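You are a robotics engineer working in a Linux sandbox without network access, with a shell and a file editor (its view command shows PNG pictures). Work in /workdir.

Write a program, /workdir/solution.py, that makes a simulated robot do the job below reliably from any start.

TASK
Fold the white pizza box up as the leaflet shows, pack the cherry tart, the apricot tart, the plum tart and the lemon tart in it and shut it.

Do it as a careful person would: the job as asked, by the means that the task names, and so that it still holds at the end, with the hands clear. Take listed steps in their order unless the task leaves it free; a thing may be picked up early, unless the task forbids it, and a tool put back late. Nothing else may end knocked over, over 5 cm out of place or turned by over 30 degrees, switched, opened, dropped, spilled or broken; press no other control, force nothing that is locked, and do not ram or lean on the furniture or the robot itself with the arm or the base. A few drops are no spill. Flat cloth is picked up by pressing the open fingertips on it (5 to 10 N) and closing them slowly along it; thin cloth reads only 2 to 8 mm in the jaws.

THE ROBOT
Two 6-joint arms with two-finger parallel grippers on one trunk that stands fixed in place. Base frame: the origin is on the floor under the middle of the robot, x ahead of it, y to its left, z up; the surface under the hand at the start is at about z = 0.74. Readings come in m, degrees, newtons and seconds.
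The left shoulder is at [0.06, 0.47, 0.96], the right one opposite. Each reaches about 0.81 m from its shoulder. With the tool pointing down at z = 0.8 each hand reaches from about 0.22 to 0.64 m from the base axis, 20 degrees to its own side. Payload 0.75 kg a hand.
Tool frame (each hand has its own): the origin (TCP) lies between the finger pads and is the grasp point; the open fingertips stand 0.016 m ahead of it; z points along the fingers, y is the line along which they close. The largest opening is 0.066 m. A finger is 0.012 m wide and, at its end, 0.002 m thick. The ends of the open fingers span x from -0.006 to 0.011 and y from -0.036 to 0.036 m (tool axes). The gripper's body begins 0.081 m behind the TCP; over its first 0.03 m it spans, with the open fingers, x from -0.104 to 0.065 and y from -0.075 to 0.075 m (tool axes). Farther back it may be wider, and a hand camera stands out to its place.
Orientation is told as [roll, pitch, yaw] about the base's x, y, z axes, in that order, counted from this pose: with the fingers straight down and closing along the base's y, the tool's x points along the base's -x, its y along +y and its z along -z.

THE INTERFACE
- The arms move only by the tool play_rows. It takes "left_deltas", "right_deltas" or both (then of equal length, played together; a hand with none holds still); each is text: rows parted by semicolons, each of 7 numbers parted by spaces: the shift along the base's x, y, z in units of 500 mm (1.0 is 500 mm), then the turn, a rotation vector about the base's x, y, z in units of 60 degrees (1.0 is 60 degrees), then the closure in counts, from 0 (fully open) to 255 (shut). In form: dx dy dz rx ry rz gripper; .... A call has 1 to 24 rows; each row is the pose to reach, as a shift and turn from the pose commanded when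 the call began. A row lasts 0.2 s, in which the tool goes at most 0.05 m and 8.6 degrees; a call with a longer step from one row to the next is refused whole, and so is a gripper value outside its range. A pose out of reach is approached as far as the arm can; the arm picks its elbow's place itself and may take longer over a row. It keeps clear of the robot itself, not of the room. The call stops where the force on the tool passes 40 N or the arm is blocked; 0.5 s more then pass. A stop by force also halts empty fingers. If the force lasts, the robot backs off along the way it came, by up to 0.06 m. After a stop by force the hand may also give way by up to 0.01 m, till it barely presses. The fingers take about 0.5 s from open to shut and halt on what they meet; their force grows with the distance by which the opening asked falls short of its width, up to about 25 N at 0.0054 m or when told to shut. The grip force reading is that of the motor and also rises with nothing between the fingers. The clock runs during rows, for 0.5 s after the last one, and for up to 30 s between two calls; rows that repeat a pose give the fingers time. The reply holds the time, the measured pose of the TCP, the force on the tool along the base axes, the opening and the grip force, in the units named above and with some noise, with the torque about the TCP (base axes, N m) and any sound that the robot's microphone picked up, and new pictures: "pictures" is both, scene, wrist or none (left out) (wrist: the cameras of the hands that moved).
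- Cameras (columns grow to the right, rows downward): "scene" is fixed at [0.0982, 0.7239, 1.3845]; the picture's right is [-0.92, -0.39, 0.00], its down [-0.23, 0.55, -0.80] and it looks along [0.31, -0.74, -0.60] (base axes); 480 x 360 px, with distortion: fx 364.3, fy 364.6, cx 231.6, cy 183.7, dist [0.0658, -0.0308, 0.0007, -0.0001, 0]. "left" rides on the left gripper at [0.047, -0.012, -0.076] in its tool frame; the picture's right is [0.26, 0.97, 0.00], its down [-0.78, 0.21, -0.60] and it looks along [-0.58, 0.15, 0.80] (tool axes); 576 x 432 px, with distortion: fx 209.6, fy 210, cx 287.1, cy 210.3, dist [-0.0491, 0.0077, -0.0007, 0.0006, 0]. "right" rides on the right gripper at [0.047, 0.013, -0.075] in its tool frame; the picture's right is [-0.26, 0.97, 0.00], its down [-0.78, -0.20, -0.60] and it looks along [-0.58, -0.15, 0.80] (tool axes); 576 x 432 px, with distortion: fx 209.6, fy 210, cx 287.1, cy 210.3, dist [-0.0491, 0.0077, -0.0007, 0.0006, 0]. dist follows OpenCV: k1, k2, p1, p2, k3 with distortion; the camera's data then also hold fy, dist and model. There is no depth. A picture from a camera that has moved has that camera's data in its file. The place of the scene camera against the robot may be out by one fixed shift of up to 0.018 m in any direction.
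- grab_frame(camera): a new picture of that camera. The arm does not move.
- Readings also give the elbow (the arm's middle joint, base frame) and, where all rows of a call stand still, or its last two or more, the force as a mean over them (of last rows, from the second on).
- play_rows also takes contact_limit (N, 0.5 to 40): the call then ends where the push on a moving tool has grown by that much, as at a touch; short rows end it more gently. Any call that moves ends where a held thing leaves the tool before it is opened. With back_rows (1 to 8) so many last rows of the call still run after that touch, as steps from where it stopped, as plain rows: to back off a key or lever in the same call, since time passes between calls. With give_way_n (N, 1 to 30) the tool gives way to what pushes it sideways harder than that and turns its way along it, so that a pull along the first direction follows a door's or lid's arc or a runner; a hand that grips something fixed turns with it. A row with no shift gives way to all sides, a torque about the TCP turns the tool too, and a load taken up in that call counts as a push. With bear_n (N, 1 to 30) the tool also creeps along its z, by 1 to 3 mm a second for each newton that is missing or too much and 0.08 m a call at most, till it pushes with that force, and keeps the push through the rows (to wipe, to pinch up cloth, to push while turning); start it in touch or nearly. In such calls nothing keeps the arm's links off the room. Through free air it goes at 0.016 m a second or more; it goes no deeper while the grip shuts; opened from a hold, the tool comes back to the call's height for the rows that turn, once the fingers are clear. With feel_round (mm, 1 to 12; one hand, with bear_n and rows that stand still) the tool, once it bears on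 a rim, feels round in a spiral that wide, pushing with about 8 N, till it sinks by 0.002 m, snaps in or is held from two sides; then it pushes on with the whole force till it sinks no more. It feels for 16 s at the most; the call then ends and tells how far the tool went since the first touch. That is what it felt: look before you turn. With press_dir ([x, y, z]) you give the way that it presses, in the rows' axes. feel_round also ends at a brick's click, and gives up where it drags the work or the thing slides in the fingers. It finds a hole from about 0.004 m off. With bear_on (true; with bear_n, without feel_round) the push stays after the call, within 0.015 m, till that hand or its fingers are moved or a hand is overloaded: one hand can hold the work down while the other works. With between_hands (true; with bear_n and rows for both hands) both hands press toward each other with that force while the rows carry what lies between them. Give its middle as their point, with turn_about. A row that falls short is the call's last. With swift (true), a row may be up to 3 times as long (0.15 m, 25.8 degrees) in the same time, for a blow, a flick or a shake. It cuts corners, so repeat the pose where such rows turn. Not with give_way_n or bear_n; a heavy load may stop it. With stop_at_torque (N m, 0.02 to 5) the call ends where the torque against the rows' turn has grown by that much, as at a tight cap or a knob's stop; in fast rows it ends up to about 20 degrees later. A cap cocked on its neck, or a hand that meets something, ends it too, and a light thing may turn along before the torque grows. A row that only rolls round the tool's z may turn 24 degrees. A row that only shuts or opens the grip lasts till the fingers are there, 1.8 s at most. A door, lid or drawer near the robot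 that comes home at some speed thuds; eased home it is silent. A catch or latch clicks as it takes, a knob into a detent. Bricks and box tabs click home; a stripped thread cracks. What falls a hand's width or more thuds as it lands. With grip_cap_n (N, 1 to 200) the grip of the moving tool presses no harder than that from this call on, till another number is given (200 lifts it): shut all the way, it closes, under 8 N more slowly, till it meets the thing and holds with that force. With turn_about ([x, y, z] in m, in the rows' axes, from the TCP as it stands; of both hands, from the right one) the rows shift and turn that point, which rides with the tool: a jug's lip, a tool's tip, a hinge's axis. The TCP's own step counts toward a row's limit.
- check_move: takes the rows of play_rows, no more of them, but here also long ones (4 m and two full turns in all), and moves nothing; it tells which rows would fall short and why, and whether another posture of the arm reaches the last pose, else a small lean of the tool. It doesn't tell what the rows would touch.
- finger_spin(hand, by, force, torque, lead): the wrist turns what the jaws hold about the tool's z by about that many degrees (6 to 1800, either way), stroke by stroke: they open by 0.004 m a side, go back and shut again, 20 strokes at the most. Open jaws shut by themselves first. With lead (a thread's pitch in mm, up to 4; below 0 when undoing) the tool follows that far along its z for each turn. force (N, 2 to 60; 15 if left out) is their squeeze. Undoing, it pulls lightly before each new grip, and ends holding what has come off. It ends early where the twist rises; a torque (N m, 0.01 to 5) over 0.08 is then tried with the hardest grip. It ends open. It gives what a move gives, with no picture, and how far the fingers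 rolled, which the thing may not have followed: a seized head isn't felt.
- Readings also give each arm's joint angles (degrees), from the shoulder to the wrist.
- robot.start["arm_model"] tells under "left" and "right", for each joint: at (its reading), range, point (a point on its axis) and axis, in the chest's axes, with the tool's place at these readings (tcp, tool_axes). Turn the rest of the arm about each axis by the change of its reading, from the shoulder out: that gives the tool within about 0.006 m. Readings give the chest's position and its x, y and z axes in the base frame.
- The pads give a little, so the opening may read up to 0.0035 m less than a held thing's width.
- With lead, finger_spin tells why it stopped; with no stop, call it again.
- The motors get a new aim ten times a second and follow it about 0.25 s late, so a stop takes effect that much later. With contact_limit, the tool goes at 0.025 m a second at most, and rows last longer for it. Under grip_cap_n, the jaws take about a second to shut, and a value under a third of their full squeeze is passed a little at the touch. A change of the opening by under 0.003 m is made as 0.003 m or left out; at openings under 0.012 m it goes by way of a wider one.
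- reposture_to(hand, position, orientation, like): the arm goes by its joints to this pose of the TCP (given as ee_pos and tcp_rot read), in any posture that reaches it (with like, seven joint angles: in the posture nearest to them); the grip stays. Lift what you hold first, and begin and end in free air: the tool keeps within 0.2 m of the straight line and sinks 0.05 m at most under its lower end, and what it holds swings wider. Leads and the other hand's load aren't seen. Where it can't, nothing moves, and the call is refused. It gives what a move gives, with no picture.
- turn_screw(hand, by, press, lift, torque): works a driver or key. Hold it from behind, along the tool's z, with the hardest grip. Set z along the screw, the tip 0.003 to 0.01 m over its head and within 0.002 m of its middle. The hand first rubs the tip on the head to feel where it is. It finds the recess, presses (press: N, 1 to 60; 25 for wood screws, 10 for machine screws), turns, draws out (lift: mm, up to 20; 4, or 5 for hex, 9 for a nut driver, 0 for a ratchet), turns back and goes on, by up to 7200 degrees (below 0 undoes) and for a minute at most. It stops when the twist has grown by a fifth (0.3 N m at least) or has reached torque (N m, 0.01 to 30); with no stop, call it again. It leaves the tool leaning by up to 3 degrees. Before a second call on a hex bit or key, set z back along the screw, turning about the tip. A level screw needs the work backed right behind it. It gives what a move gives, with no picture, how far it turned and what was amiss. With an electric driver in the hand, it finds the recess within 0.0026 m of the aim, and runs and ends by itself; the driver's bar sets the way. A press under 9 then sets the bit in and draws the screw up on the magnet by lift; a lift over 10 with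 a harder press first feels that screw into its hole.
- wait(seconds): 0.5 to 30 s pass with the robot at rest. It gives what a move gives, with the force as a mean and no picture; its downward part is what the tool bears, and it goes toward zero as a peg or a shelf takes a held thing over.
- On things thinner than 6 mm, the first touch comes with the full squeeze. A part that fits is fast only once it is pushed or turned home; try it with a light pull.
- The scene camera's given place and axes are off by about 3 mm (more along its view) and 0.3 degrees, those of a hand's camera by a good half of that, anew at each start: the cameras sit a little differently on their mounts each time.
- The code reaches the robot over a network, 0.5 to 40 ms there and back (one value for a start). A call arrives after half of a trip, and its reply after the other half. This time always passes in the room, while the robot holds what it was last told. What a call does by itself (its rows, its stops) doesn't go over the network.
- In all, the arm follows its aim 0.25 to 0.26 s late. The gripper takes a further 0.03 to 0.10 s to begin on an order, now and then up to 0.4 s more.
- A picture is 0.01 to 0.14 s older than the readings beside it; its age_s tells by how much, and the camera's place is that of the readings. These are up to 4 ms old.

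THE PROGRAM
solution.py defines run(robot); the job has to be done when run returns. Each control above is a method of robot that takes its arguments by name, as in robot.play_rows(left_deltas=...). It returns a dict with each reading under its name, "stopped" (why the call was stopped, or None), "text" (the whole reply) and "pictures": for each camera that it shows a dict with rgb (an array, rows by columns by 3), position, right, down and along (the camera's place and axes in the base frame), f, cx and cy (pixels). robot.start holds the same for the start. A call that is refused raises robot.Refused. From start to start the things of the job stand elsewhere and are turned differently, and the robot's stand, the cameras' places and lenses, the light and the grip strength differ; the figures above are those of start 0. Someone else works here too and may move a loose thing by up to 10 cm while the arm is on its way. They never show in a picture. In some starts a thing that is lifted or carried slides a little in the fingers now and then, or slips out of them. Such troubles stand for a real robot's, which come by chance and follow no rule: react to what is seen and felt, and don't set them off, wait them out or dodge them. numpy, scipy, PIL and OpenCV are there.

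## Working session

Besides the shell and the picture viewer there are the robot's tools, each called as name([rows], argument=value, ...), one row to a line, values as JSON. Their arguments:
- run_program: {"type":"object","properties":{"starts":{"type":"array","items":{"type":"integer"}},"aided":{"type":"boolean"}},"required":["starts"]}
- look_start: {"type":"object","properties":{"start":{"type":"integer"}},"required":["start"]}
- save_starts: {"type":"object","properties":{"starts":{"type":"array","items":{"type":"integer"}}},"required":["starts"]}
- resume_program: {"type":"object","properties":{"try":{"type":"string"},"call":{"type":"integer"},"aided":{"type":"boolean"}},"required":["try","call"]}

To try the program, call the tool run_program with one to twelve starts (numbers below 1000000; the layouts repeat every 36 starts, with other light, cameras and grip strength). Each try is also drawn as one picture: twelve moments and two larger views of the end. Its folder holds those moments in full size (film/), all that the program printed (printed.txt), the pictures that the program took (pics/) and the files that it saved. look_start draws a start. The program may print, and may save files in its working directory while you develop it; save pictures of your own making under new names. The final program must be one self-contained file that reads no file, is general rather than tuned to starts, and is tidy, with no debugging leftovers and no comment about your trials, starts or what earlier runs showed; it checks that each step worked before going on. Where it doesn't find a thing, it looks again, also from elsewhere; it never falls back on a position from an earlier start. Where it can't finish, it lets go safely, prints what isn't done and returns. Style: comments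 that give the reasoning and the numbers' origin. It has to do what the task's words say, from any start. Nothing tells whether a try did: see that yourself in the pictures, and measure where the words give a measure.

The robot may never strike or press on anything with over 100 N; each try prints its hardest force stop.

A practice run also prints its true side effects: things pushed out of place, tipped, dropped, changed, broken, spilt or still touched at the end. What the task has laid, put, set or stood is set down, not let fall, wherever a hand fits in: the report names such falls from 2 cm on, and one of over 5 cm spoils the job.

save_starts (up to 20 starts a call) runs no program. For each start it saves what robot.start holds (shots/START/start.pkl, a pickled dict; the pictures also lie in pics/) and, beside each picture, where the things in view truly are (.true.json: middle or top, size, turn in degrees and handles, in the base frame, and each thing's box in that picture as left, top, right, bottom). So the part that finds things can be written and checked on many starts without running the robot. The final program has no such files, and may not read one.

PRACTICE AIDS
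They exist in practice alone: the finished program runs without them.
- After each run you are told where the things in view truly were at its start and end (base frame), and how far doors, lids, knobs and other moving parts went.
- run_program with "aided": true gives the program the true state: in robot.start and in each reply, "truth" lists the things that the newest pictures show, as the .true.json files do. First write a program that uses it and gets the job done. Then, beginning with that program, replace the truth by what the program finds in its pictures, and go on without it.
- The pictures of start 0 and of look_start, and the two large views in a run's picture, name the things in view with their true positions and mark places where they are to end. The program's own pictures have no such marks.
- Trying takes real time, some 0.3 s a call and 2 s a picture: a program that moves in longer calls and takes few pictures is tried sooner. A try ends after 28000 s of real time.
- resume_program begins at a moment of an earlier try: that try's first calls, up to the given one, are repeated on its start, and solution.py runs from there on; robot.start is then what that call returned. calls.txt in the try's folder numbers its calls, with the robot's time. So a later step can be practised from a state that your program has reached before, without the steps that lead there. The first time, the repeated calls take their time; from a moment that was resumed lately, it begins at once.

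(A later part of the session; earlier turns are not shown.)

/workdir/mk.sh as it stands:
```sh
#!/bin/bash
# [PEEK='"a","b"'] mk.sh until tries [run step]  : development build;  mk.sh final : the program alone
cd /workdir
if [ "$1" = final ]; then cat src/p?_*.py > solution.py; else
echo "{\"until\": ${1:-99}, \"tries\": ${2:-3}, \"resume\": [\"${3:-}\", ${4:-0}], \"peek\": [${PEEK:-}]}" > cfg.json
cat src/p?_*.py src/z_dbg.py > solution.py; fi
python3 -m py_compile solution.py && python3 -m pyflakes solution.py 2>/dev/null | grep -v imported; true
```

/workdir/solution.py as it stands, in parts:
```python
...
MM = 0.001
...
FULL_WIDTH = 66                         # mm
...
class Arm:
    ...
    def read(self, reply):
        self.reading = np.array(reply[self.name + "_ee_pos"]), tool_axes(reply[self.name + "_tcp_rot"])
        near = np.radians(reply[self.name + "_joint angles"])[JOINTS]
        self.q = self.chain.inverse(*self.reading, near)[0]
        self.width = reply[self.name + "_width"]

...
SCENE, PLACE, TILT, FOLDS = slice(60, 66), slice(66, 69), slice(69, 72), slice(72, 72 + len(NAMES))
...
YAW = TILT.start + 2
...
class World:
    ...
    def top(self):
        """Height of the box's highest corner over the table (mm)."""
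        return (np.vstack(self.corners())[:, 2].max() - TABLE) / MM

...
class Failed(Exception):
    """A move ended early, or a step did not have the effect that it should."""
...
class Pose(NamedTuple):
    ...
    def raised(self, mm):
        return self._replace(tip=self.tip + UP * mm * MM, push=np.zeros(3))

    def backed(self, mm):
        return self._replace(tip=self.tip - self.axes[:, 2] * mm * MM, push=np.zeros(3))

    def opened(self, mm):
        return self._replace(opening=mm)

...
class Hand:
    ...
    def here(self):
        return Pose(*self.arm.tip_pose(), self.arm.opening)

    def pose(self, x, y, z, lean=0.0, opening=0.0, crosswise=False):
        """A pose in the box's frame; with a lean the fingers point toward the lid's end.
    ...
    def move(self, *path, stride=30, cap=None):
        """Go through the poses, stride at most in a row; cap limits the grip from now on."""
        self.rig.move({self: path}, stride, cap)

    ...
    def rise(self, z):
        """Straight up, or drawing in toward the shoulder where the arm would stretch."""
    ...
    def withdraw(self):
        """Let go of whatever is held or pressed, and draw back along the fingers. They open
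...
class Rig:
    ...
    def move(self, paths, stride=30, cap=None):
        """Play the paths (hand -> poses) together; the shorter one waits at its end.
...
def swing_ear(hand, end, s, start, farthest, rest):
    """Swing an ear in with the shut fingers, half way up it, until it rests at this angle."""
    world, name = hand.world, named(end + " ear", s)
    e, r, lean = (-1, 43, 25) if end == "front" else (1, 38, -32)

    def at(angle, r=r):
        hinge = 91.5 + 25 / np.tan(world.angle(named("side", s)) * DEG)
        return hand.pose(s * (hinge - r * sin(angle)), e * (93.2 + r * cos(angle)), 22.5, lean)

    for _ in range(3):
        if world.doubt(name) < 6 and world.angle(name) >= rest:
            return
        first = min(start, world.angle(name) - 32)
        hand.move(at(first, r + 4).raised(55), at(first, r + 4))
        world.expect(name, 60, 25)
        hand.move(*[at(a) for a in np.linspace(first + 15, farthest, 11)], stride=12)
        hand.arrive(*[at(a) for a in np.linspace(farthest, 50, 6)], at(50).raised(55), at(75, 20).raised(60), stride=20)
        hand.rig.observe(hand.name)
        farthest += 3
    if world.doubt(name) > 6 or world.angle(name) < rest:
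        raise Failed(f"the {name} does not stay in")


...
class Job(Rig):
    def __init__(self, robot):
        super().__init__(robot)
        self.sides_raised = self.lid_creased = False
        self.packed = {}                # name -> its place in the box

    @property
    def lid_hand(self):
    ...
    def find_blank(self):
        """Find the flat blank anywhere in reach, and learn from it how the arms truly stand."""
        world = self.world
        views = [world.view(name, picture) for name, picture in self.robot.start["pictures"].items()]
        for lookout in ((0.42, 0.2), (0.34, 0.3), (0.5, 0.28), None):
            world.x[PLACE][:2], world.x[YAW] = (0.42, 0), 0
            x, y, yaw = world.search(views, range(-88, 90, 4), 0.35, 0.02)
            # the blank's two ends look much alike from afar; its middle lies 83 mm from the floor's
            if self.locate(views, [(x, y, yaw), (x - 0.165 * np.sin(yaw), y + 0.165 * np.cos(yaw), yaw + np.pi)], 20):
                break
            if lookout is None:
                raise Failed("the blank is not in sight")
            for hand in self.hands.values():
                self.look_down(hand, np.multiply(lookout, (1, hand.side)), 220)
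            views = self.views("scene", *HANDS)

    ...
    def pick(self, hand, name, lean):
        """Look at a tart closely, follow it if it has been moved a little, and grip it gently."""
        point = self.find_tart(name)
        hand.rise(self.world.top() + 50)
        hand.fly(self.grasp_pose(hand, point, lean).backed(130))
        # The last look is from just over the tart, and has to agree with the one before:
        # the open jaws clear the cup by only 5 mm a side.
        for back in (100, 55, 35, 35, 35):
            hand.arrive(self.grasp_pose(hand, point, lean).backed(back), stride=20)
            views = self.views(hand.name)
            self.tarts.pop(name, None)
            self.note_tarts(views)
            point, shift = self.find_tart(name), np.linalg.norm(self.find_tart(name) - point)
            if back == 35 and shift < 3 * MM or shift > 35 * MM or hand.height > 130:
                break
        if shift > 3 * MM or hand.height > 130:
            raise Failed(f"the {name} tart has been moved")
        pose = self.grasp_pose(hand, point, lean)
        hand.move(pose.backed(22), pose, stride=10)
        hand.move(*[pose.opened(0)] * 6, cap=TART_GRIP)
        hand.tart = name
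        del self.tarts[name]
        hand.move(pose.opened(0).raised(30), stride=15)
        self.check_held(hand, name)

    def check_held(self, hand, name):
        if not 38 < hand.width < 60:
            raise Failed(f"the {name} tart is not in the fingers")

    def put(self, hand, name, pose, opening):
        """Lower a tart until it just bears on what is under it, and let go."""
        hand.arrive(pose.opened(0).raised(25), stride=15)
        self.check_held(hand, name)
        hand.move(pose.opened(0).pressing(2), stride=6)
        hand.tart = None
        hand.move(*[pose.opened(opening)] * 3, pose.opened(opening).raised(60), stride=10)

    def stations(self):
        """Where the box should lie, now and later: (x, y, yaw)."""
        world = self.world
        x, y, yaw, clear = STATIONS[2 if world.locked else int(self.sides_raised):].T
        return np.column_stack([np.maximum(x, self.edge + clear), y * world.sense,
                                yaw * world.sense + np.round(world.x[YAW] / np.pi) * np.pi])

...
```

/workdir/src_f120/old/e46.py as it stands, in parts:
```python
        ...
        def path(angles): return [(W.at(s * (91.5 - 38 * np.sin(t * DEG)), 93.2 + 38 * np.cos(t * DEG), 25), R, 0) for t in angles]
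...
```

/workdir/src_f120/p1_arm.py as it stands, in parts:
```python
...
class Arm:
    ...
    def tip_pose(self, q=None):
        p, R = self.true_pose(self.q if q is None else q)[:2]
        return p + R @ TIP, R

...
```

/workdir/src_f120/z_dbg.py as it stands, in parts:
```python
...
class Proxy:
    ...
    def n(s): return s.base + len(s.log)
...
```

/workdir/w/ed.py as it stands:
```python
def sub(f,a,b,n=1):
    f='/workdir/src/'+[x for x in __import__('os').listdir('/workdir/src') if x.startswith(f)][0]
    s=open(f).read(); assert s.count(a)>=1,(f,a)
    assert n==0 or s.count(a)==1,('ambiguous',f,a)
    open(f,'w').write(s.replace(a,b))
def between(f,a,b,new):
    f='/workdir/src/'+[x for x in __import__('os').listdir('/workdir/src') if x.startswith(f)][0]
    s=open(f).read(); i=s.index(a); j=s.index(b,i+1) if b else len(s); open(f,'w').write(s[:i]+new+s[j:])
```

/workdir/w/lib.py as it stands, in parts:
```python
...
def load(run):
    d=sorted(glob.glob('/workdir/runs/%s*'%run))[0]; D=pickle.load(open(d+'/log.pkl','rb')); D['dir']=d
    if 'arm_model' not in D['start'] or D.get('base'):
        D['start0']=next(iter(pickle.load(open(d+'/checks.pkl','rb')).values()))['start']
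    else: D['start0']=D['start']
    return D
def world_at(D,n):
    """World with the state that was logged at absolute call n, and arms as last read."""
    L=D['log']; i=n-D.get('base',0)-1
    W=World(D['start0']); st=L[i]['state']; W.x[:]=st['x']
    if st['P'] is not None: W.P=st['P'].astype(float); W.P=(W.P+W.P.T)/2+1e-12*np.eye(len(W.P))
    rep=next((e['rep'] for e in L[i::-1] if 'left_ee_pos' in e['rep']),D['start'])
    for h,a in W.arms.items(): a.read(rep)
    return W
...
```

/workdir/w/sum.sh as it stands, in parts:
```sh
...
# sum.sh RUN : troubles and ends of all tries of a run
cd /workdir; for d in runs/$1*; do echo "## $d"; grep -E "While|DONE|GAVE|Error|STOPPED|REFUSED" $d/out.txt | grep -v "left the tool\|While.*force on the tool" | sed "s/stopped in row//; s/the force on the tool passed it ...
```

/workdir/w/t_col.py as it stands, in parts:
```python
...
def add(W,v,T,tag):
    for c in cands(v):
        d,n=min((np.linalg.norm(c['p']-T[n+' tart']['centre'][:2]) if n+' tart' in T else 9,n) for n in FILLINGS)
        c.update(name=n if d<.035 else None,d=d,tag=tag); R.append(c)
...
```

View /workdir/w/sheet.png

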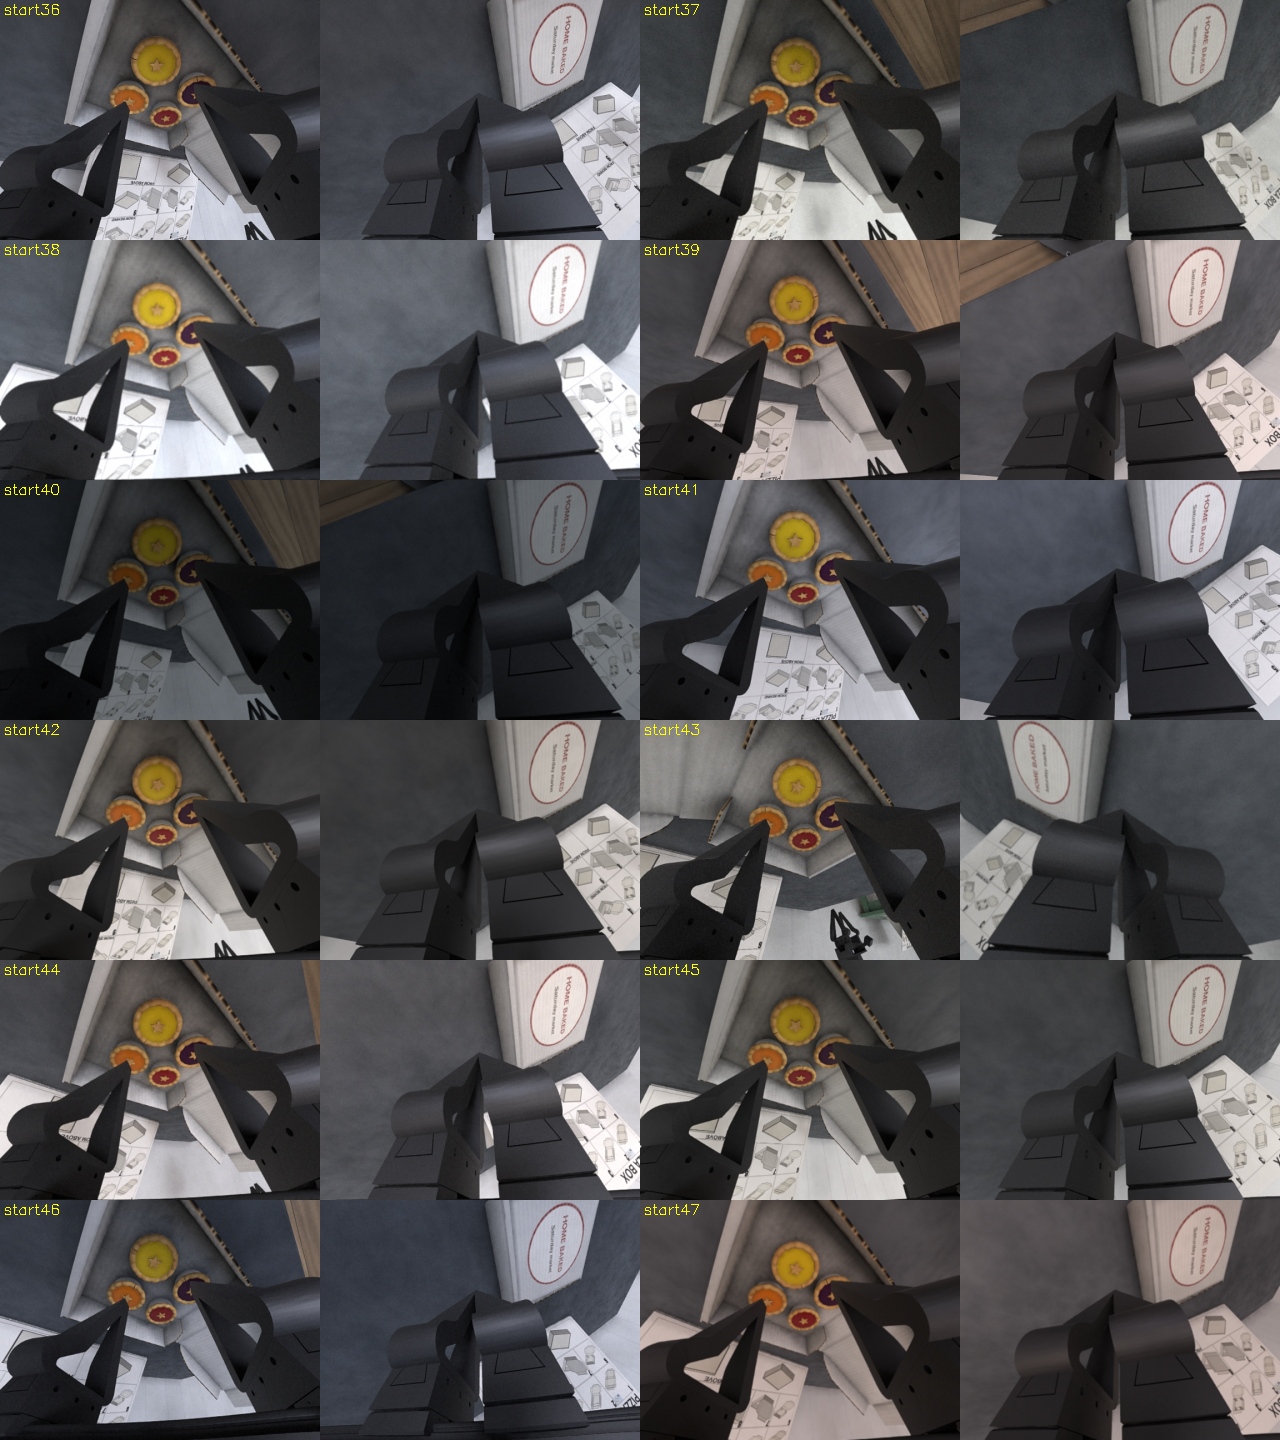

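```bash
cd /workdir && python3 - <<'EOF'
exec(open('w/ed.py').read())
sub('p6','''        self.packed = {}                # name -> its place in the box
''','''        self.packed = {}                # name -> its place in the box
        self.taken = None               # point and pose at which the tart in hand was gripped
''')
sub('p6','''        hand.tart = name
        del self.tarts[name]
''','''        hand.tart, self.taken = name, (point, pose)
        del self.tarts[name]
''')
sub('p6','''        if not 38 < hand.width < 60:
            raise Failed(f"the {name} tart is not in the fingers")
''','''        """The cup tapers, and reads 45 to 50 mm where it is held."""
        if not 38 < hand.width < 60:
            hand.tart = None
            raise Failed(f"the {name} tart is not in the fingers")
''')
sub('p6','''    def stations(self):
''','''    def put_back(self, hand):
        """Carry the tart in hand back over the box, and set it down where it was taken."""
        name, (point, pose) = hand.tart, self.taken
        hand.move(*[hand.here()] * 4)   # empty jaws need this time to shut
        self.check_held(hand, name)
        hand.rise(self.world.top() + 40)
        hand.move(pose.opened(0).backed(100).raised(max(hand.height - 100, 0)), pose.opened(0).backed(60), stride=20)
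        self.put(hand, name, pose, FULL_WIDTH)
        self.tarts[name] = point, 5 * MM

    def stations(self):
''')
sub('p6','''            for _ in range(3):
                try:
                    hand.withdraw()
''','''            for tries in range(5):
                try:
                    if hand.tart and tries < 3:
                        self.put_back(hand)
                    hand.withdraw()
''')
sub('p6','''            world.x[PLACE][:2], world.x[YAW] = (0.42, 0), 0
''','''            # the search covers 0.35 m round the middle of the arms' reach
            world.x[PLACE][:2], world.x[YAW] = (0.42, 0), 0
''')
EOF
cat > w/x5.py <<'EOF'

# ---- experiment: failures and lost grips while a tart is carried
_put = Job.put; _obs = Job.observe; DONE = set(); MODE = []
def x_mode(job):
    if not MODE: MODE.append(int(round(job.robot.start['left_ee_pos'][0] * 1e4)) % 2); print('X mode', MODE[0])
    return MODE[0]
def x_put(self, hand, name, pose, opening):
    if opening == FULL_WIDTH and 'aside' not in DONE:
        DONE.add('aside')
        if x_mode(self): print(self.robot.n(), 'X drop aside', name); hand.move(*[hand.here().opened(62)] * 3, *[hand.here()] * 2)
        else: raise Failed('X aside')
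    return _put(self, hand, name, pose, opening)
def x_obs(self, *a, **k):
    for hand in self.hands.values():
        if hand.tart in ('cherry', 'apricot') and hand.tart not in DONE:
            DONE.add(hand.tart); raise Failed('X observe')
        if hand.tart == 'plum' and 'plum' not in DONE and x_mode(self):
            DONE.add('plum'); print(self.robot.n(), 'X drop plum'); hand.move(*[hand.here().opened(62)] * 3, *[hand.here()] * 2)
    return _obs(self, *a, **k)
Job.put, Job.observe = x_put, x_obs
EOF
./mk.sh 99 10; cat w/x5.py >> solution.py; python3 - <<'EOF'
import pickle,glob
for s in (16,20,30,34,19,31):
    D=pickle.load(open(glob.glob('/workdir/runs/117_start%d/log.pkl'%s)[0],'rb')); print(s,int(round(D['start']['left_ee_pos'][0]*1e4))%2)
EOF
```

```text
16 0
20 0
30 1
34 0
19 1
31 1
```

run_program(starts=[16,30,19,43,40], aided=true)

```text
start 16: the program ran to its end; ended at 1354 s after 791 calls; force stops 0; side effects: none; picture: runs/121_start16/film.png
truly, at the start (base frame, m): white pizza box middle [0.331, -0.021, 0.741], turned 5.0 degrees; cherry tart middle [0.284, 0.434, 0.751], turned 54.0 degrees; white pizza box inside top [0.331, -0.019, 0.743], turned 5.0 degrees; apricot tart middle [0.412, -0.323, 0.751], turned 23.0 degrees; plum tart middle [0.503, 0.345, 0.751], turned 16.0 degrees; lemon tart middle [0.311, -0.349, 0.751], turned 172.0 degrees; white pizza box right lid wing middle [0.416, 0.227, 0.741], turned to 0.0 degrees (shut 90.0, open 0.0); white pizza box lid middle [0.311, 0.214, 0.741], turned to 0.0 degrees (shut 90.0, open 0.0); white pizza box right back ear middle [0.436, 0.109, 0.741], turned to 0.0 degrees (shut 90.0, open 0.0); white pizza box back wall middle [0.321, 0.099, 0.741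], turned to -0.0 degrees (shut 90.0, open 0.0); white pizza box lid flap middle [0.301, 0.325, 0.741], turned to 0.0 degrees (shut 90.0, open 0.0); white pizza box left lid wing middle [0.205, 0.208, 0.741], turned to 0.0 degrees (shut 90.0, open 0.0); white pizza box front wall middle [0.342, -0.141, 0.741], turned to -0.0 degrees (shut 90.0, open 0.0); white pizza box wall top middle [0.344, -0.169, 0.741], turned to -0.0 degrees (shut 90.0, open 0.0); white pizza box left back ear middle [0.206, 0.089, 0.741], turned to 0.0 degrees (shut 90.0, open 0.0); white pizza box right side middle [0.447, -0.011, 0.741], turned to 0.0 degrees (shut 90.0, open 0.0)
truly, at the end (base frame, m): white pizza box inside top [0.412, -0.042, 0.743], turned -5.0 degrees; white pizza box wall top middle [0.403, -0.137, 0.79], turned to 83.5 degrees (shut 90.0, open 0.0); white pizza box front wall middle [0.403, -0.14, 0.766], turned to 89.4 degrees (shut 90.0, open 0.0); white pizza box inner wall middle [0.403, -0.133, 0.767], turned to 95.6 degrees (shut 90.0, open 0.0)
truly, parts that move: white pizza box right lid wing turns from 90 (shut) to 0 (open) degrees: 0 at the start, 0 to 160.6 on the way, 87.8 at the end; white pizza box lid turns from 90 (shut) to 0 (open) degrees: 0 at the start, -1.4 to 94.6 on the way, 94.6 at the end; white pizza box right back ear turns from 90 (shut) to 0 (open) degrees: 0 at the start, -7.9 to 168.9 on the way, 89.6 at the end; white pizza box back wall turns from 90 (shut) to 0 (open) degrees: -0 at the start, -0.5 to 90.5 on the way, 87.5 at the end; white pizza box lid flap turns from 90 (shut) to 0 (open) degrees: 0 at the start, 0 to 105.2 on the way, 85.1 at the end; white pizza box left lid wing turns from 90 (shut) to 0 (open) degrees: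 0 at the start, 0 to 160 on the way, 89 at the end; white pizza box front wall turns from 90 (shut) to 0 (open) degrees: -0 at the start, -0.2 to 91.2 on the way, 89.4 at the end; white pizza box wall top turns from 90 (shut) to 0 (open) degrees: -0 at the start, -0.3 to 106.6 on the way, 83.5 at the end

start 30: the program ran to its end; ended at 1404 s after 830 calls; force stops 0; side effects: plum tart was dropped, not set down; plum tart was let fall 5 cm into its place; picture: runs/121_start30/film.png
truly, at the start (base frame, m): white pizza box middle [0.328, 0.085, 0.741], turned -9.0 degrees; cherry tart middle [0.336, 0.513, 0.751], turned 115.0 degrees; white pizza box inside top [0.328, 0.087, 0.743], turned -9.0 degrees; apricot tart middle [0.286, -0.371, 0.751], turned 92.0 degrees; plum tart middle [0.502, 0.521, 0.751], turned -134.0 degrees; lemon tart middle [0.355, -0.232, 0.751], turned -160.0 degrees; white pizza box right lid wing middle [0.469, 0.305, 0.741], turned to 0.0 degrees (shut 90.0, open 0.0); white pizza box lid middle [0.364, 0.318, 0.741], turned to 0.0 degrees (shut 90.0, open 0.0); white pizza box lid flap middle [0.381, 0.428, 0.741], turned to 0.0 degrees (shut 90.0, open 0.0); white pizza box wall top middle [0.305, -0.062, 0.741], turned to -0.0 degrees (shut 90.0, open 0.0); white pizza box inner wall middle [0.301, -0.088, 0.741], turned to 0.0 degrees (shut 90.0, open 0.0); white pizza box front wall middle [0.309, -0.034, 0.741], turned to -0.0 degrees (shut 90.0, open 0.0); white pizza box right back ear middle [0.46, 0.186, 0.741], turned to 0.0 degrees (shut 90.0, open 0.0); white pizza box back wall middle [0.346, 0.204, 0.741], turned to -0.0 degrees (shut 90.0, open 0.0); white pizza box left front ear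 middle [0.195, -0.018, 0.741], turned to -0.0 degrees (shut 90.0, open 0.0); white pizza box left lid wing middle [0.26, 0.338, 0.741], turned to 0.0 degrees (shut 90.0, open 0.0)
truly, at the end (base frame, m): white pizza box inside top [0.412, -0.039, 0.743], turned -2.0 degrees; white pizza box wall top middle [0.41, -0.134, 0.79], turned to 83.7 degrees (shut 90.0, open 0.0); white pizza box front wall middle [0.41, -0.138, 0.766], turned to 89.4 degrees (shut 90.0, open 0.0); white pizza box inner wall middle [0.41, -0.13, 0.767], turned to 95.4 degrees (shut 90.0, open 0.0)
truly, parts that move: white pizza box right lid wing turns from 90 (shut) to 0 (open) degrees: 0 at the start, 0 to 162.8 on the way, 87.8 at the end; white pizza box lid turns from 90 (shut) to 0 (open) degrees: 0 at the start, -1.4 to 94.5 on the way, 94.5 at the end; white pizza box lid flap turns from 90 (shut) to 0 (open) degrees: 0 at the start, 0 to 108 on the way, 85.3 at the end; white pizza box wall top turns from 90 (shut) to 0 (open) degrees: -0 at the start, -0.2 to 107.3 on the way, 83.7 at the end; white pizza box inner wall turns from 90 (shut) to 0 (open) degrees: 0 at the start, 0 to 108.7 on the way, 95.4 at the end; white pizza box front wall turns from 90 (shut) to 0 (open) degrees: -0 at the start, -0.2 to 90.8 on the way, 89.4 at the end; white pizza box right back ear turns from 90 (shut) to 0 (open) degrees: 0 at the start, -7 to 168.5 on the way, 89.4 at the end; white pizza box back wall turns from 90 (shut) to 0 (open) degrees: -0 at the start, -0.6 to 90.5 on the way, 87.6 at the end

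start 19: the program ran to its end; ended at 1730 s after 1038 calls; force stops 0; side effects: plum tart was dropped, not set down; plum tart was let fall 5 cm into its place; picture: runs/121_start19/film.png
truly, at the start (base frame, m): white pizza box middle [0.434, -0.038, 0.741], turned -7.0 degrees; cherry tart middle [0.334, 0.377, 0.751], turned -48.0 degrees; white pizza box inside top [0.434, -0.036, 0.743], turned -7.0 degrees; apricot tart middle [0.408, -0.364, 0.751], turned -104.0 degrees; plum tart middle [0.538, 0.384, 0.751], turned -39.0 degrees; lemon tart middle [0.49, -0.32, 0.751], turned 179.0 degrees; white pizza box left lid wing middle [0.359, 0.213, 0.741], turned to 0.0 degrees (shut 90.0, open 0.0); white pizza box inner wall middle [0.412, -0.212, 0.741], turned to 0.0 degrees (shut 90.0, open 0.0); white pizza box wall top middle [0.416, -0.185, 0.741], turned to -0.0 degrees (shut 90.0, open 0.0); white pizza box lid middle [0.464, 0.196, 0.741], turned to 0.0 degrees (shut 90.0, open 0.0); white pizza box front wall middle [0.419, -0.158, 0.741], turned to -0.0 degrees (shut 90.0, open 0.0); white pizza box left back ear middle [0.335, 0.096, 0.741], turned to 0.0 degrees (shut 90.0, open 0.0); white pizza box back wall middle [0.449, 0.082, 0.741], turned to -0.0 degrees (shut 90.0, open 0.0); white pizza box right front ear middle [0.534, -0.174, 0.741], turned to -0.0 degrees (shut 90.0, open 0.0); white pizza box left front ear middle [0.304, -0.145, 0.741], turned to -0.0 degrees (shut 90.0, open 0.0); white pizza box lid flap middle [0.477, 0.307, 0.741], turned to 0.0 degrees (shut 90.0, open 0.0)
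truly, at the end (base frame, m): white pizza box inside top [0.418, -0.039, 0.743], turned 0.0 degrees; white pizza box wall top middle [0.418, -0.134, 0.79], turned to 86.7 degrees (shut 90.0, open 0.0); white pizza box front wall middle [0.418, -0.137, 0.766], turned to 89.4 degrees (shut 90.0, open 0.0); white pizza box inner wall middle [0.418, -0.13, 0.766], turned to 92.4 degrees (shut 90.0, open 0.0)
truly, parts that move: white pizza box left lid wing turns from 90 (shut) to 0 (open) degrees: 0 at the start, 0 to 158 on the way, 87.8 at the end; white pizza box inner wall turns from 90 (shut) to 0 (open) degrees: 0 at the start, 0 to 101.4 on the way, 92.4 at the end; white pizza box wall top turns from 90 (shut) to 0 (open) degrees: -0 at the start, -0.3 to 107.8 on the way, 86.7 at the end; white pizza box lid turns from 90 (shut) to 0 (open) degrees: 0 at the start, -1.3 to 94 on the way, 94 at the end; white pizza box front wall turns from 90 (shut) to 0 (open) degrees: -0 at the start, -0.2 to 89.8 on the way, 89.4 at the end; white pizza box left back ear turns from 90 (shut) to 0 (open) degrees: 0 at the start, -7.3 to 169.1 on the way, 90.9 at the end; white pizza box back wall turns from 90 (shut) to 0 (open) degrees: -0 at the start, -0.4 to 90.5 on the way, 88.1 at the end; white pizza box right front ear turns from 90 (shut) to 0 (open) degrees: -0 at the start, -7.4 to 148.9 on the way, 89.6 at the end

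start 43: the program ran to its end; ended at 1451 s after 855 calls; force stops 1, the hardest at 40 N; side effects: none; picture: runs/121_start43/film.png
truly, at the start (base frame, m): white pizza box middle [0.466, 0.008, 0.741], turned -176.0 degrees; cherry tart middle [0.402, 0.375, 0.751], turned -140.0 degrees; white pizza box inside top [0.466, 0.006, 0.743], turned -176.0 degrees; apricot tart middle [0.303, -0.55, 0.751], turned 148.0 degrees; plum tart middle [0.541, 0.276, 0.751], turned 121.0 degrees; lemon tart middle [0.259, -0.217, 0.751], turned 74.0 degrees; white pizza box right front ear middle [0.342, 0.122, 0.741], turned to -0.0 degrees (shut 90.0, open 0.0); white pizza box front wall middle [0.458, 0.128, 0.741], turned to -0.0 degrees (shut 90.0, open 0.0); white pizza box right side middle [0.35, 0.0, 0.741], turned to 0.0 degrees (shut 90.0, open 0.0); white pizza box wall top middle [0.456, 0.155, 0.741], turned to -0.0 degrees (shut 90.0, open 0.0); white pizza box inner wall middle [0.454, 0.182, 0.741], turned to 0.0 degrees (shut 90.0, open 0.0); white pizza box left front ear middle [0.573, 0.137, 0.741], turned to -0.0 degrees (shut 90.0, open 0.0); white pizza box right back ear middle [0.358, -0.12, 0.741], turned to 0.0 degrees (shut 90.0, open 0.0); white pizza box left side middle [0.581, 0.015, 0.741], turned to 0.0 degrees (shut 90.0, open 0.0); white pizza box back wall middle [0.473, -0.113, 0.741], turned to -0.0 degrees (shut 90.0, open 0.0); white pizza box right lid wing middle [0.375, -0.238, 0.741], turned to 0.0 degrees (shut 90.0, open 0.0)
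truly, at the end (base frame, m): white pizza box middle [0.42, 0.027, 0.741], turned -178.0 degrees; white pizza box inside top [0.42, 0.026, 0.743], turned -178.0 degrees; white pizza box wall top middle [0.417, 0.121, 0.79], turned to 85.8 degrees (shut 90.0, open 0.0); white pizza box front wall middle [0.417, 0.124, 0.766], turned to 89.4 degrees (shut 90.0, open 0.0); white pizza box inner wall middle [0.417, 0.117, 0.766], turned to 93.4 degrees (shut 90.0, open 0.0); white pizza box back wall middle [0.424, -0.07, 0.766], turned to 87.8 degrees (shut 90.0, open 0.0)
truly, parts that move: white pizza box right front ear turns from 90 (shut) to 0 (open) degrees: -0 at the start, -9.4 to 147.7 on the way, 89.6 at the end; white pizza box front wall turns from 90 (shut) to 0 (open) degrees: -0 at the start, -0.2 to 91.7 on the way, 89.4 at the end; white pizza box right side turns from 90 (shut) to 0 (open) degrees: 0 at the start, 0 to 141.8 on the way, 89.6 at the end; white pizza box wall top turns from 90 (shut) to 0 (open) degrees: -0 at the start, -0.2 to 104.6 on the way, 85.8 at the end; white pizza box inner wall turns from 90 (shut) to 0 (open) degrees: 0 at the start, 0 to 111.1 on the way, 93.4 at the end; white pizza box left front ear turns from 90 (shut) to 0 (open) degrees: -0 at the start, -7.7 to 148.7 on the way, 89.6 at the end; white pizza box right back ear turns from 90 (shut) to 0 (open) degrees: 0 at the start, -9.5 to 165.7 on the way, 89.4 at the end; white pizza box left side turns from 90 (shut) to 0 (open) degrees: 0 at the start, 0 to 140.6 on the way, 89.6 at the end

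start 40: the program ran to its end; ended at 1311 s after 786 calls; force stops 0; side effects: plum tart was dropped, not set down; plum tart was let fall 5 cm into its place; picture: runs/121_start40/film.png
truly, at the start (base frame, m): white pizza box middle [0.496, -0.003, 0.741], turned 8.0 degrees; cherry tart middle [0.523, 0.461, 0.751], turned 177.0 degrees; white pizza box inside top [0.496, -0.001, 0.743], turned 8.0 degrees; apricot tart middle [0.556, -0.356, 0.751], turned -143.0 degrees; plum tart middle [0.663, 0.294, 0.751], turned -128.0 degrees; lemon tart middle [0.61, -0.462, 0.751], turned 8.0 degrees; white pizza box left lid wing middle [0.359, 0.22, 0.741], turned to 0.0 degrees (shut 90.0, open 0.0); white pizza box left front ear middle [0.399, -0.14, 0.741], turned to -0.0 degrees (shut 90.0, open 0.0); white pizza box left back ear middle [0.365, 0.1, 0.741], turned to 0.0 degrees (shut 90.0, open 0.0); white pizza box lid middle [0.464, 0.231, 0.741], turned to 0.0 degrees (shut 90.0, open 0.0); white pizza box back wall middle [0.48, 0.117, 0.741], turned to -0.0 degrees (shut 90.0, open 0.0); white pizza box left side middle [0.382, -0.019, 0.741], turned to 0.0 degrees (shut 90.0, open 0.0); white pizza box lid flap middle [0.449, 0.341, 0.741], turned to 0.0 degrees (shut 90.0, open 0.0); white pizza box front wall middle [0.513, -0.122, 0.741], turned to -0.0 degrees (shut 90.0, open 0.0); white pizza box wall top middle [0.517, -0.15, 0.741], turned to -0.0 degrees (shut 90.0, open 0.0); white pizza box inner wall middle [0.52, -0.176, 0.741], turned to 0.0 degrees (shut 90.0, open 0.0)
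truly, at the end (base frame, m): white pizza box inside top [0.419, -0.027, 0.743], turned 0.0 degrees; white pizza box wall top middle [0.419, -0.122, 0.79], turned to 85.9 degrees (shut 90.0, open 0.0); white pizza box front wall middle [0.419, -0.126, 0.766], turned to 89.4 degrees (shut 90.0, open 0.0); white pizza box inner wall middle [0.419, -0.119, 0.766], turned to 93.4 degrees (shut 90.0, open 0.0); white pizza box back wall middle [0.42, 0.069, 0.766], turned to 87.7 degrees (shut 90.0, open 0.0)
truly, parts that move: white pizza box left lid wing turns from 90 (shut) to 0 (open) degrees: 0 at the start, 0 to 161.8 on the way, 88 at the end; white pizza box left front ear turns from 90 (shut) to 0 (open) degrees: -0 at the start, -8.7 to 148.4 on the way, 89.6 at the end; white pizza box left back ear turns from 90 (shut) to 0 (open) degrees: 0 at the start, -8.8 to 166.9 on the way, 89.4 at the end; white pizza box lid turns from 90 (shut) to 0 (open) degrees: 0 at the start, -1.3 to 94.3 on the way, 94.3 at the end; white pizza box back wall turns from 90 (shut) to 0 (open) degrees: -0 at the start, -0.3 to 90.5 on the way, 87.7 at the end; white pizza box left side turns from 90 (shut) to 0 (open) degrees: 0 at the start, 0 to 141.1 on the way, 89.6 at the end; white pizza box lid flap turns from 90 (shut) to 0 (open) degrees: 0 at the start, 0 to 109.3 on the way, 85.1 at the end; white pizza box front wall turns from 90 (shut) to 0 (open) degrees: -0 at the start, -0.2 to 89.9 on the way, 89.4 at the end
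```

```bash
cd /workdir; for d in runs/121_*; do echo "## $d"; grep -E "X |While|DONE|GAVE|Error|STOPPED|REFUSED" $d/out.txt | sed "s/stopped in row//; s/the force on the tool passed its limit at/F/; s/(the readings.*//; s/'side-'.*//" | cut -c1-170 | uniq -c | head -22; done
```

```text
## runs/121_start16
      1 X mode 0
      1 While placing the blank: X aside.
      1 337 STOPPED ['fold_front', 'roll_over']  4 (right hand): the held thing left the tool; the commanded pose is now the measured one
      1 While packing the cherry tart: X observe.
      1 While packing the apricot tart: X observe.
      1 DONE 787 pics 165 real 691 {'front': 89, 'top': 84, 'inner': 96, 'back': 88, 'lid': 95, 'flap': 85, 
## runs/121_start19
      1 X mode 1
      1 23 X drop aside cherry
      1 While placing the blank: the cherry tart is not in the fingers.
      1 107 STOPPED ['set_to', 'bite']  3 (right hand): the held thing left the tool; the commanded pose is now the measured one
      1 194 STOPPED ['set_to', 'bite']  5 (right hand): the held thing left the tool; the commanded pose is now the measured one
      1 403 STOPPED ['set_to', 'bite']  4 (left hand): the held thing left the tool; the commanded pose is now the measured one
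      1 While folding the lid's wings: the box has slid from its station.
      1 While folding the lid's flap: the box is not where it was.
      1 While packing the cherry tart: X observe.
      1 While packing the apricot tart: X observe.
      1 959 X drop plum
      1 While packing the plum tart: the plum tart is not in the fingers.
      1 DONE 1034 pics 224 real 855 {'front': 89, 'top': 87, 'inner': 92, 'back': 88, 'lid': 94, 'flap': 86, 
## runs/121_start30
      1 X mode 1
      1 23 X drop aside cherry
      1 While placing the blank: the cherry tart is not in the fingers.
      1 While placing the blank: the apricot tart has been moved.
      1 365 STOPPED ['fold_front', 'roll_over']  4 (right hand): the held thing left the tool; the commanded pose is now the measured one
      1 While packing the cherry tart: X observe.
      1 While packing the apricot tart: X observe.
      1 750 X drop plum
      1 While packing the plum tart: the plum tart is not in the fingers.
      1 DONE 826 pics 179 real 701 {'front': 89, 'top': 84, 'inner': 95, 'back': 88, 'lid': 94, 'flap': 85, 
## runs/121_start40
      1 X mode 1
      1 32 X drop aside apricot
      1 While placing the blank: the apricot tart is not in the fingers.
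      1 311 STOPPED ['fold_front', 'roll_over']  5 (right hand): the held thing left the tool; the commanded pose is now the measured one
      1 314 STOPPED ['fold_front', 'roll_over']  4 (right hand): the held thing left the tool; the commanded pose is now the measured one
      1 While packing the cherry tart: X observe.
      1 While packing the apricot tart: X observe.
      1 707 X drop plum
      1 While packing the plum tart: the plum tart is not in the fingers.
      1 DONE 782 pics 172 real 672 {'front': 89, 'top': 86, 'inner': 93, 'back': 88, 'lid': 94, 'flap': 85, 
## runs/121_start43
      1 X mode 0
      1 While placing the blank: X aside.
      1 354 STOPPED ['fold_front', 'roll_over']  3 (left hand): the held thing left the tool; the commanded pose is now the measured one
      1 358 STOPPED ['fold_front', 'roll_over']  1 (right hand): F 40 N 
      1 While folding and locking the front wall:  1 (right hand): F 40 N 
      1 392 STOPPED ['fold_front', 'roll_over']  6 (left hand): the held thing left the tool; the commanded pose is now the measured one
      1 While packing the cherry tart: X observe.
      1 While packing the apricot tart: X observe.
      1 DONE 851 pics 180 real 739 {'front': 89, 'top': 86, 'inner': 93, 'back': 88, 'lid': 94, 'flap': 86, 
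```

```bash
cd /workdir && cat > w/slide.py <<'EOF'
exec(open('/workdir/w/lib.py').read())
import os
for d in sorted(glob.glob('/workdir/runs/11[017]_*')+glob.glob('/workdir/runs/121_*')):
    if not os.path.exists(d+'/log.pkl'): continue
    D=load(os.path.basename(d)); out=[]; seen=set()
    for i,e in enumerate(D['log']):
        if e['name']=='grab_frame' and 'pack' in e['tag'] and 'scene' not in e['rep']['pictures']:
            h=list(e['rep']['pictures'])[0]; W=world_at(D,D['base']+i+1); a=W.arms[h]
            if not 0.038<a.width<0.056: continue
            tip,R=a.tip_pose()
            for t in e['rep'].get('truth') or []:
                if 'tart' in t['name'] and t['centre'][2]>0.77:
                    out.append('%s %.0f/%.0f'%(t['name'][:2],(t['centre'][2]-tip[2])/MM,a.width/MM))
    print(os.path.basename(d),' '.join(out))
EOF
python3 w/slide.py; grep -n -B12 -A14 "box is not where" runs/121_start19/out.txt | cut -c1-190
```

```text
110_start0 
110_start15 ch -6/46 ap 1/47 pl 3/50 le 1/48
110_start17 
110_start23 ch 4/51 ap 2/51 pl 3/51 le -1/48
110_start27 ch 2/46 ap 2/48 pl 2/50 le 2/51
110_start29 ch 1/50 ap 2/47 pl 2/47 le -1/49
110_start3 ch 1/49 ap -0/48 pl 2/47 le 2/49
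110_start4 ch 2/47 ap 1/46 pl -0/52 le 2/49
111_start12 ch 2/46 ap 2/46 pl 2/46 le 2/50
111_start13 ch 1/48 ap 3/46 pl 1/49 le 3/50
111_start17 ch 3/52 ap 4/49 pl 2/50 le 2/52
111_start26 ch 0/48 ap 2/48 pl 1/46 le -0/49
111_start35 ch -3/50 ap -0/51 pl 1/50 le 1/51
111_start6 ch 1/49 ap 2/50 pl 2/49 le 1/47
111_start8 ch 2/48 ap 1/49 pl 3/50 le 3/46
111_start9 ch 2/50 ap 3/50 pl 1/50 le 2/51
117_start16 ch 3/46 ap 1/47 pl 2/48 le 2/48
117_start19 ch 3/50 ap 3/49 pl 3/51 le 4/49
117_start20 ch 1/45 ap 2/47 pl 2/48 le 1/43
117_start21 ch 3/49 ap 0/50 pl 2/49 le 0/47
117_start24 ch 3/50 ap 2/51 pl 3/51 le 2/51
117_start28 ch -3/47 ap 1/48 pl 4/50 le 2/49
117_start30 ch -2/50 ap 2/48 pl 1/51 le 0/50
117_start31 ch 2/49 ap 2/47 pl 4/50 le 0/49
117_start32 ch 2/46 ap -0/50 pl 4/47 le 2/49
117_start33 ch 4/51 ap -0/49 pl 0/49 le 0/52
117_start34 ch 3/50 ap 1/45 pl 4/47 le 1/50
121_start16 
121_start19 
121_start30 
121_start40 
121_start43 
87-706   x_obs/observe ll q0.96 box 411 -43 1.8 err -3.2 -1.1 0.8 wing-=68.6~0(68.4) be+=79.3~2(74.6) play 0.08
88-716   x_obs/observe ll q0.99 box 408 -43 1.9 err -2.7 -0.4 0.9 wing-=78.2~0(77.9) be+=79.5~2(74.6) play 0.09
89-727   x_obs/observe ll q0.99 box 413 -46 1.5 err -2.5 -1.0 0.5 wing-=86.8~0(86.9) be+=79.5~1(74.6) play 0.10
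90-== STEP 10 folding the lid's flap call 728 t1231 real 613 level 0.6 1.6 
91-733   x_obs/observe ll q0.99 box 414 -46 1.7 err -1.9 -1.2 0.7 be+=79.5~2(74.6) play 0.28
92-749   x_obs/observe ll q0.99 box 415 -49 1.1 err -1.2 -1.2 0.1 flap=24.0~1(24.9) be+=79.5~2(74.6) play 0.24
93-765   x_obs/observe ll q0.45 box 415 -45 1.2 err 0.4 39.0 1.2 flap=48.0~14(64.1) be+=79.5~2(74.5) play 0.27
94-765   x_obs/observe ll q0.45 box 416 -45 1.3 err 0.9 39.4 1.3 flap=48.0~14(64.1) be+=79.5~2(74.5) play 0.26
95-765   x_obs/observe ll q0.45 box 416 -44 1.3 err 0.5 39.6 1.3 flap=48.0~14(64.1) be+=79.5~2(74.5) play 0.26
96-765   x_obs/observe ll q0.59 box 415 -61 0.8 err 0.0 23.5 0.8 flap=48.0~14(64.1) be+=79.5~2(74.5) play 0.25
97-765   x_obs/observe ll q0.45 box 418 -45 1.7 err 2.9 39.1 1.7 flap=48.0~14(64.1) be+=79.5~2(74.5) play 0.27
98-765   x_obs/observe ll q0.45 box 413 -45 0.8 err -1.6 39.4 0.8 flap=48.0~14(64.1) be+=79.5~2(74.5) play 0.26
99:While folding the lid's flap: the box is not where it was.
100-776   <module>/find_box_again slr q0.79 box 412 -61 0.7 err -2.5 23.2 0.7 flap=48.0~14(64.1) be+=79.5~2(?74.5) play 0.09
101-776   <module>/find_box_again slr q1.00 box 413 -84 0.6 err -2.1 0.1 0.6 flap=66.9~1(64.1) be+=79.6~2(?74.5) play 0.18
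102-781   x_obs/observe lr q0.99 box 413 -83 0.6 err -1.9 1.4 0.6 be+=79.5~2(?74.5) play 0.19
103-789   x_obs/observe slr q0.98 box 416 -46 1.2 err -3.4 1.7 0.2 be+=79.5~2(?74.5) play 0.13
104-794   x_obs/observe lr q0.99 box 416 -46 1.1 err -3.4 1.8 0.1 be+=79.5~3(?74.5) play 0.28
105-801   x_obs/observe slr q0.93 box 413 -41 1.0 err -3.6 1.1 0.0 be+=79.5~3(?74.5) play 0.17
106-807   x_obs/observe ll q0.97 box 416 -43 1.2 err -1.2 -0.5 0.2 be+=79.5~3(?74.5) play 0.19
107-== STEP 11 setting the back ears square call 808 t1351 real 678 level 0.1 1.6 
108-816   x_obs/observe lr q0.99 box 414 -41 1.0 err -3.4 1.0 0.0 play 0.06
109-820   x_obs/observe l q0.98 box 414 -42 1.0 err -2.9 0.3 0.0 be-=85.7~2(85.2) play 0.10
110-824   x_obs/observe l q1.00 box 414 -41 1.0 err -2.9 0.6 0.0 be-=93.3~2(91.5) play 0.10
111-828   x_obs/observe l q0.97 box 415 -42 -0.1 err -3.9 0.3 -0.1 be+=89.1~1(89.0) play 0.07
112-== STEP 12 raising the back wall and the lid call 828 t1386 real 697 level 0.1 1.6 
113-832   x_obs/observe l q1.00 box 415 -42 -0.1 err -4.4 -0.1 -0.1 flap=68.4~1(64.0) play 0.11
```

```bash
cd /workdir && grep -l "tart is not in the fingers\|tart is not seen" runs/*/out.txt runs/*/printed.txt 2>/dev/null | tr '\n' ' '; echo; grep -E "STOPPED.*(pick|pack|put|clear_space)" runs/*/out.txt | cut -c1-200; echo; grep -l "packing the lemon" runs/*/out.txt | wc -l; grep -B22 -A30 "358 STOPPED" runs/121_start43/out.txt | cut -c1-200 | sed -n 16,42p
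```

```text
runs/117_start21/out.txt runs/121_start19/out.txt runs/121_start30/out.txt runs/121_start40/out.txt 

37
298   x_obs/observe l q1.00 box 409 49 186.3 err -5.0 2.9 0.3 fe+=77.5~0(77.0) play 0.21
== STEP 7 folding and locking the front wall call 299 t484 real 246 level 0.9 0.0 
304   x_obs/observe ll q0.98 box 409 47 186.3 err -5.3 1.4 0.3 play 0.23
320   x_obs/observe ll q0.99 box 409 47 186.3 err -5.1 1.8 0.3 inner=11.7~1(14.6) play 0.26
325   x_obs/observe l q0.86 box 410 47 186.4 err -4.4 1.5 0.4 play 0.23
338   x_obs/observe lr q0.99 box 408 48 186.4 err -5.6 2.9 0.4 front=24.7~1(24.7) top=53.3~3(55.0) inner=13.9~3(12.0) play 0.18
354 STOPPED ['fold_front', 'roll_over'] stopped in row 3 (left hand): the held thing left the tool; the commanded pose is now the measured one
358 STOPPED ['fold_front', 'roll_over'] stopped in row 1 (right hand): the force on the tool passed its limit at 40 N (the readings are from after the
While folding and locking the front wall: stopped in row 1 (right hand): the force on the tool passed its limit at 40 N (the readings are from after the stop); the commanded pose is now the measured o
373   <module>/find_box_again slr q0.95 box 408 43 185.4 err -4.2 2.9 -0.6 front=49.6~1(50.0) top=68.4~4(55.4) inner=22.1~4(44.2) play 0.47
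373   <module>/find_box_again slr q0.95 box 407 42 185.4 err -4.8 2.2 -0.6 front=49.5~1(50.0) top=68.4~4(55.4) inner=22.1~4(44.2) play 0.47
392 STOPPED ['fold_front', 'roll_over'] stopped in row 6 (left hand): the held thing left the tool; the commanded pose is now the measured one
409   x_obs/observe l q0.91 box 407 44 186.1 err -4.3 3.6 0.1 front=88.4~0(89.6) top=80.3~4(76.5) inner=100.0~4(102.4) play 0.18
410 TEXT ['fold_front', 'press_home'] heard: click, click
== STEP 8 folding the lid's wings call 413 t682 real 358 level 1.7 0.0 
418   x_obs/observe lr q0.94 box 405 44 186.0 err -5.1 3.7 -0.0 play 0.16
425   x_obs/observe slr q0.93 box 407 36 183.4 err -5.4 3.1 0.4 play 0.15
431   x_obs/observe rr q1.00 box 407 35 183.6 err -4.8 2.3 0.6 play 0.14
447   x_obs/observe rr q0.99 box 402 36 183.1 err -5.1 2.5 0.1 wing+=22.1~1(23.2) play 0.16
463   x_obs/observe rr q0.99 box 401 36 182.4 err -4.7 2.6 0.4 wing+=36.8~1(37.7) play 0.19
475   x_obs/observe rr q0.93 box 396 35 182.2 err -4.1 2.5 0.2 wing+=67.6~0(68.3) play 0.21
485   x_obs/observe rr q0.99 box 398 33 182.1 err -4.0 3.6 0.1 wing+=78.0~0(77.9) play 0.19
496   x_obs/observe rr q0.99 box 394 33 181.7 err -3.5 3.4 -0.3 wing+=87.0~0(86.6) play 0.19
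== STEP 9 folding the lid's wings call 497 t829 real 433 level 1.7 0.2 
502   x_obs/observe rr q0.99 box 394 33 181.8 err -3.6 3.2 -0.2 play 0.13
518   x_obs/observe rr q0.97 box 399 37 181.9 err -4.0 3.1 -0.1 wing-=22.3~1(23.2) play 0.11
534   x_obs/observe rr q0.96 box 402 41 182.2 err -3.2 3.5 0.2 wing-=36.7~1(37.0) play 0.11
```

```bash
cd /workdir && grep -n "" runs/120_start40/calls.txt | sed -n 150,290p | grep -v "grab_frame" | awk '{print $1,$2,$4,$5,$6,$7,$8}' | tr '\n' ';' | cut -c1-3000; echo; head -c 600 runs/120_start40/calls.txt; ls runs/120_start40/film
```

```text
150:150 240.4 play_rows    ;151:151 242.2 play_rows    ;153:153 243.9 play_rows    ;155:155 246.2 play_rows    ;156:156 247.8 reposture_to    ;157:157 249.4 reposture_to    ;158:158 250.8 play_rows    ;161:161 252.8 play_rows    ;162:162 254.6 play_rows    ;163:163 256.8 play_rows    ;164:164 259.1 play_rows    ;168:168 261.3 reposture_to    ;169:169 262.6 reposture_to    ;170:170 263.8 play_rows    ;172:172 265.5 play_rows    ;174:174 267.8 play_rows    ;175:175 269.3 play_rows    ;176:176 270.9 play_rows    ;177:177 272.4 play_rows    ;178:178 278.5 play_rows    ;179:179 280.0 play_rows    ;180:180 281.6 play_rows    ;181:181 283.6 play_rows    ;182:182 285.7 play_rows    ;183:183 288.8 play_rows    ;184:184 291.2 play_rows    ;185:185 292.5 play_rows    ;186:186 294.2 play_rows    ;188:188 296.0 play_rows    ;190:190 298.7 play_rows    ;191:191 300.2 play_rows    ;192:192 301.7 play_rows    ;193:193 303.2 play_rows    ;194:194 309.4 play_rows    ;195:195 310.9 play_rows    ;196:196 312.4 play_rows    ;197:197 313.9 play_rows    ;198:198 316.2 play_rows    ;199:199 318.9 play_rows    ;200:200 321.6 play_rows    ;201:201 323.0 play_rows    ;202:202 324.7 play_rows    ;204:204 326.4 play_rows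    ;206:206 329.1 play_rows    ;207:207 330.9 play_rows    ;208:208 332.4 play_rows    ;209:209 333.9 play_rows    ;210:210 337.2 play_rows    ;211:211 339.8 play_rows    ;212:212 343.9 play_rows    ;213:213 345.2 play_rows    ;214:214 346.9 play_rows    ;216:216 348.7 play_rows    ;218:218 351.8 play_rows    ;219:219 353.3 play_rows    ;220:220 357.6 play_rows    ;221:221 361.2 play_rows    ;222:222 363.3 play_rows    ;223:223 364.8 play_rows    ;224:224 366.6 play_rows    ;226:226 368.3 play_rows    ;228:228 370.6 play_rows    ;229:229 372.2 reposture_to    ;230:230 373.6 reposture_to    ;231:231 374.9 play_rows    ;234:234 376.9 play_rows    ;235:235 378.4 play_rows    ;236:236 383.9 play_rows    ;237:237 386.5 play_rows    ;238:238 388.8 play_rows    ;242:242 390.9 reposture_to    ;243:243 392.1 reposture_to    ;244:244 393.9 play_rows    ;245:245 395.4 play_rows    ;246:246 396.7 play_rows    ;247:247 398.0 play_rows    ;250:250 400.9 play_rows    ;251:251 403.5 play_rows    ;252:252 405.0 play_rows    ;253:253 407.5 play_rows    ;254:254 409.2 play_rows    ;255:255 410.5 play_rows    ;256:256 413.0 play_rows    ;257:257 414.8 play_rows    ;258:258 416.3 play_rows    ;259:259 417.6 reposture_to    ;260:260 418.8 play_rows    ;261:261 420.5 play_rows    ;262:262 421.9 reposture_to    ;263:263 423.0 play_rows    ;267:267 428.0 reposture_to    ;268:268 429.4 reposture_to    ;269:269 430.7 play_rows    ;272:272 432.7 play_rows    ;273:273 434.2 play_rows    ;274:274 439.7 play_rows    ;275:275 443.0 play_rows    ;276:276 445.5 play_rows    ;280:280 447.3 reposture_to    ;281:281 448.2 reposture_to    ;282:282 449.5 play_rows    ;285:285 451.5 play_rows    ;286:286 453.0 play_rows    ;287:287 456.4 play_rows    ;288:288 458.7 play_rows    ;

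1 2.9 s grab_frame
2 4.2 s reposture_to
3 5.3 s play_rows
4 6.8 s reposture_to
5 7.9 s play_rows
6 7.9 s grab_frame
7 7.9 s grab_frame
8 8.0 s grab_frame
9 10.7 s play_rows
10 10.7 s grab_frame
11 10.7 s grab_frame
12 13.4 s play_rows
13 14.6 s reposture_to
14 15.7 s play_rows
15 15.7 s grab_frame
16 15.8 s grab_frame
17 18.0 s play_rows
18 19.7 s reposture_to
19 20.8 s play_rows
20 20.8 s grab_frame
21 20.8 s grab_frame
22 22.3 s reposture_to
23 23.6 s play_rows
24 23.6 s grab_frame
25 25.2 s play_rows
26 25.2 s grab_frame
27 26.4 s play_rows
28 26.4 s grab_frame
29 28.4 s play_rows
30 31.4 s00_0s.png
01_52s.png
02_99s.png
03_195s.png
04_386s.png
05_514s.png
06_637s.png
07_783s.png
08_1078s.png
09_1247s.png
10_1276s.png
11_1325s.png
```

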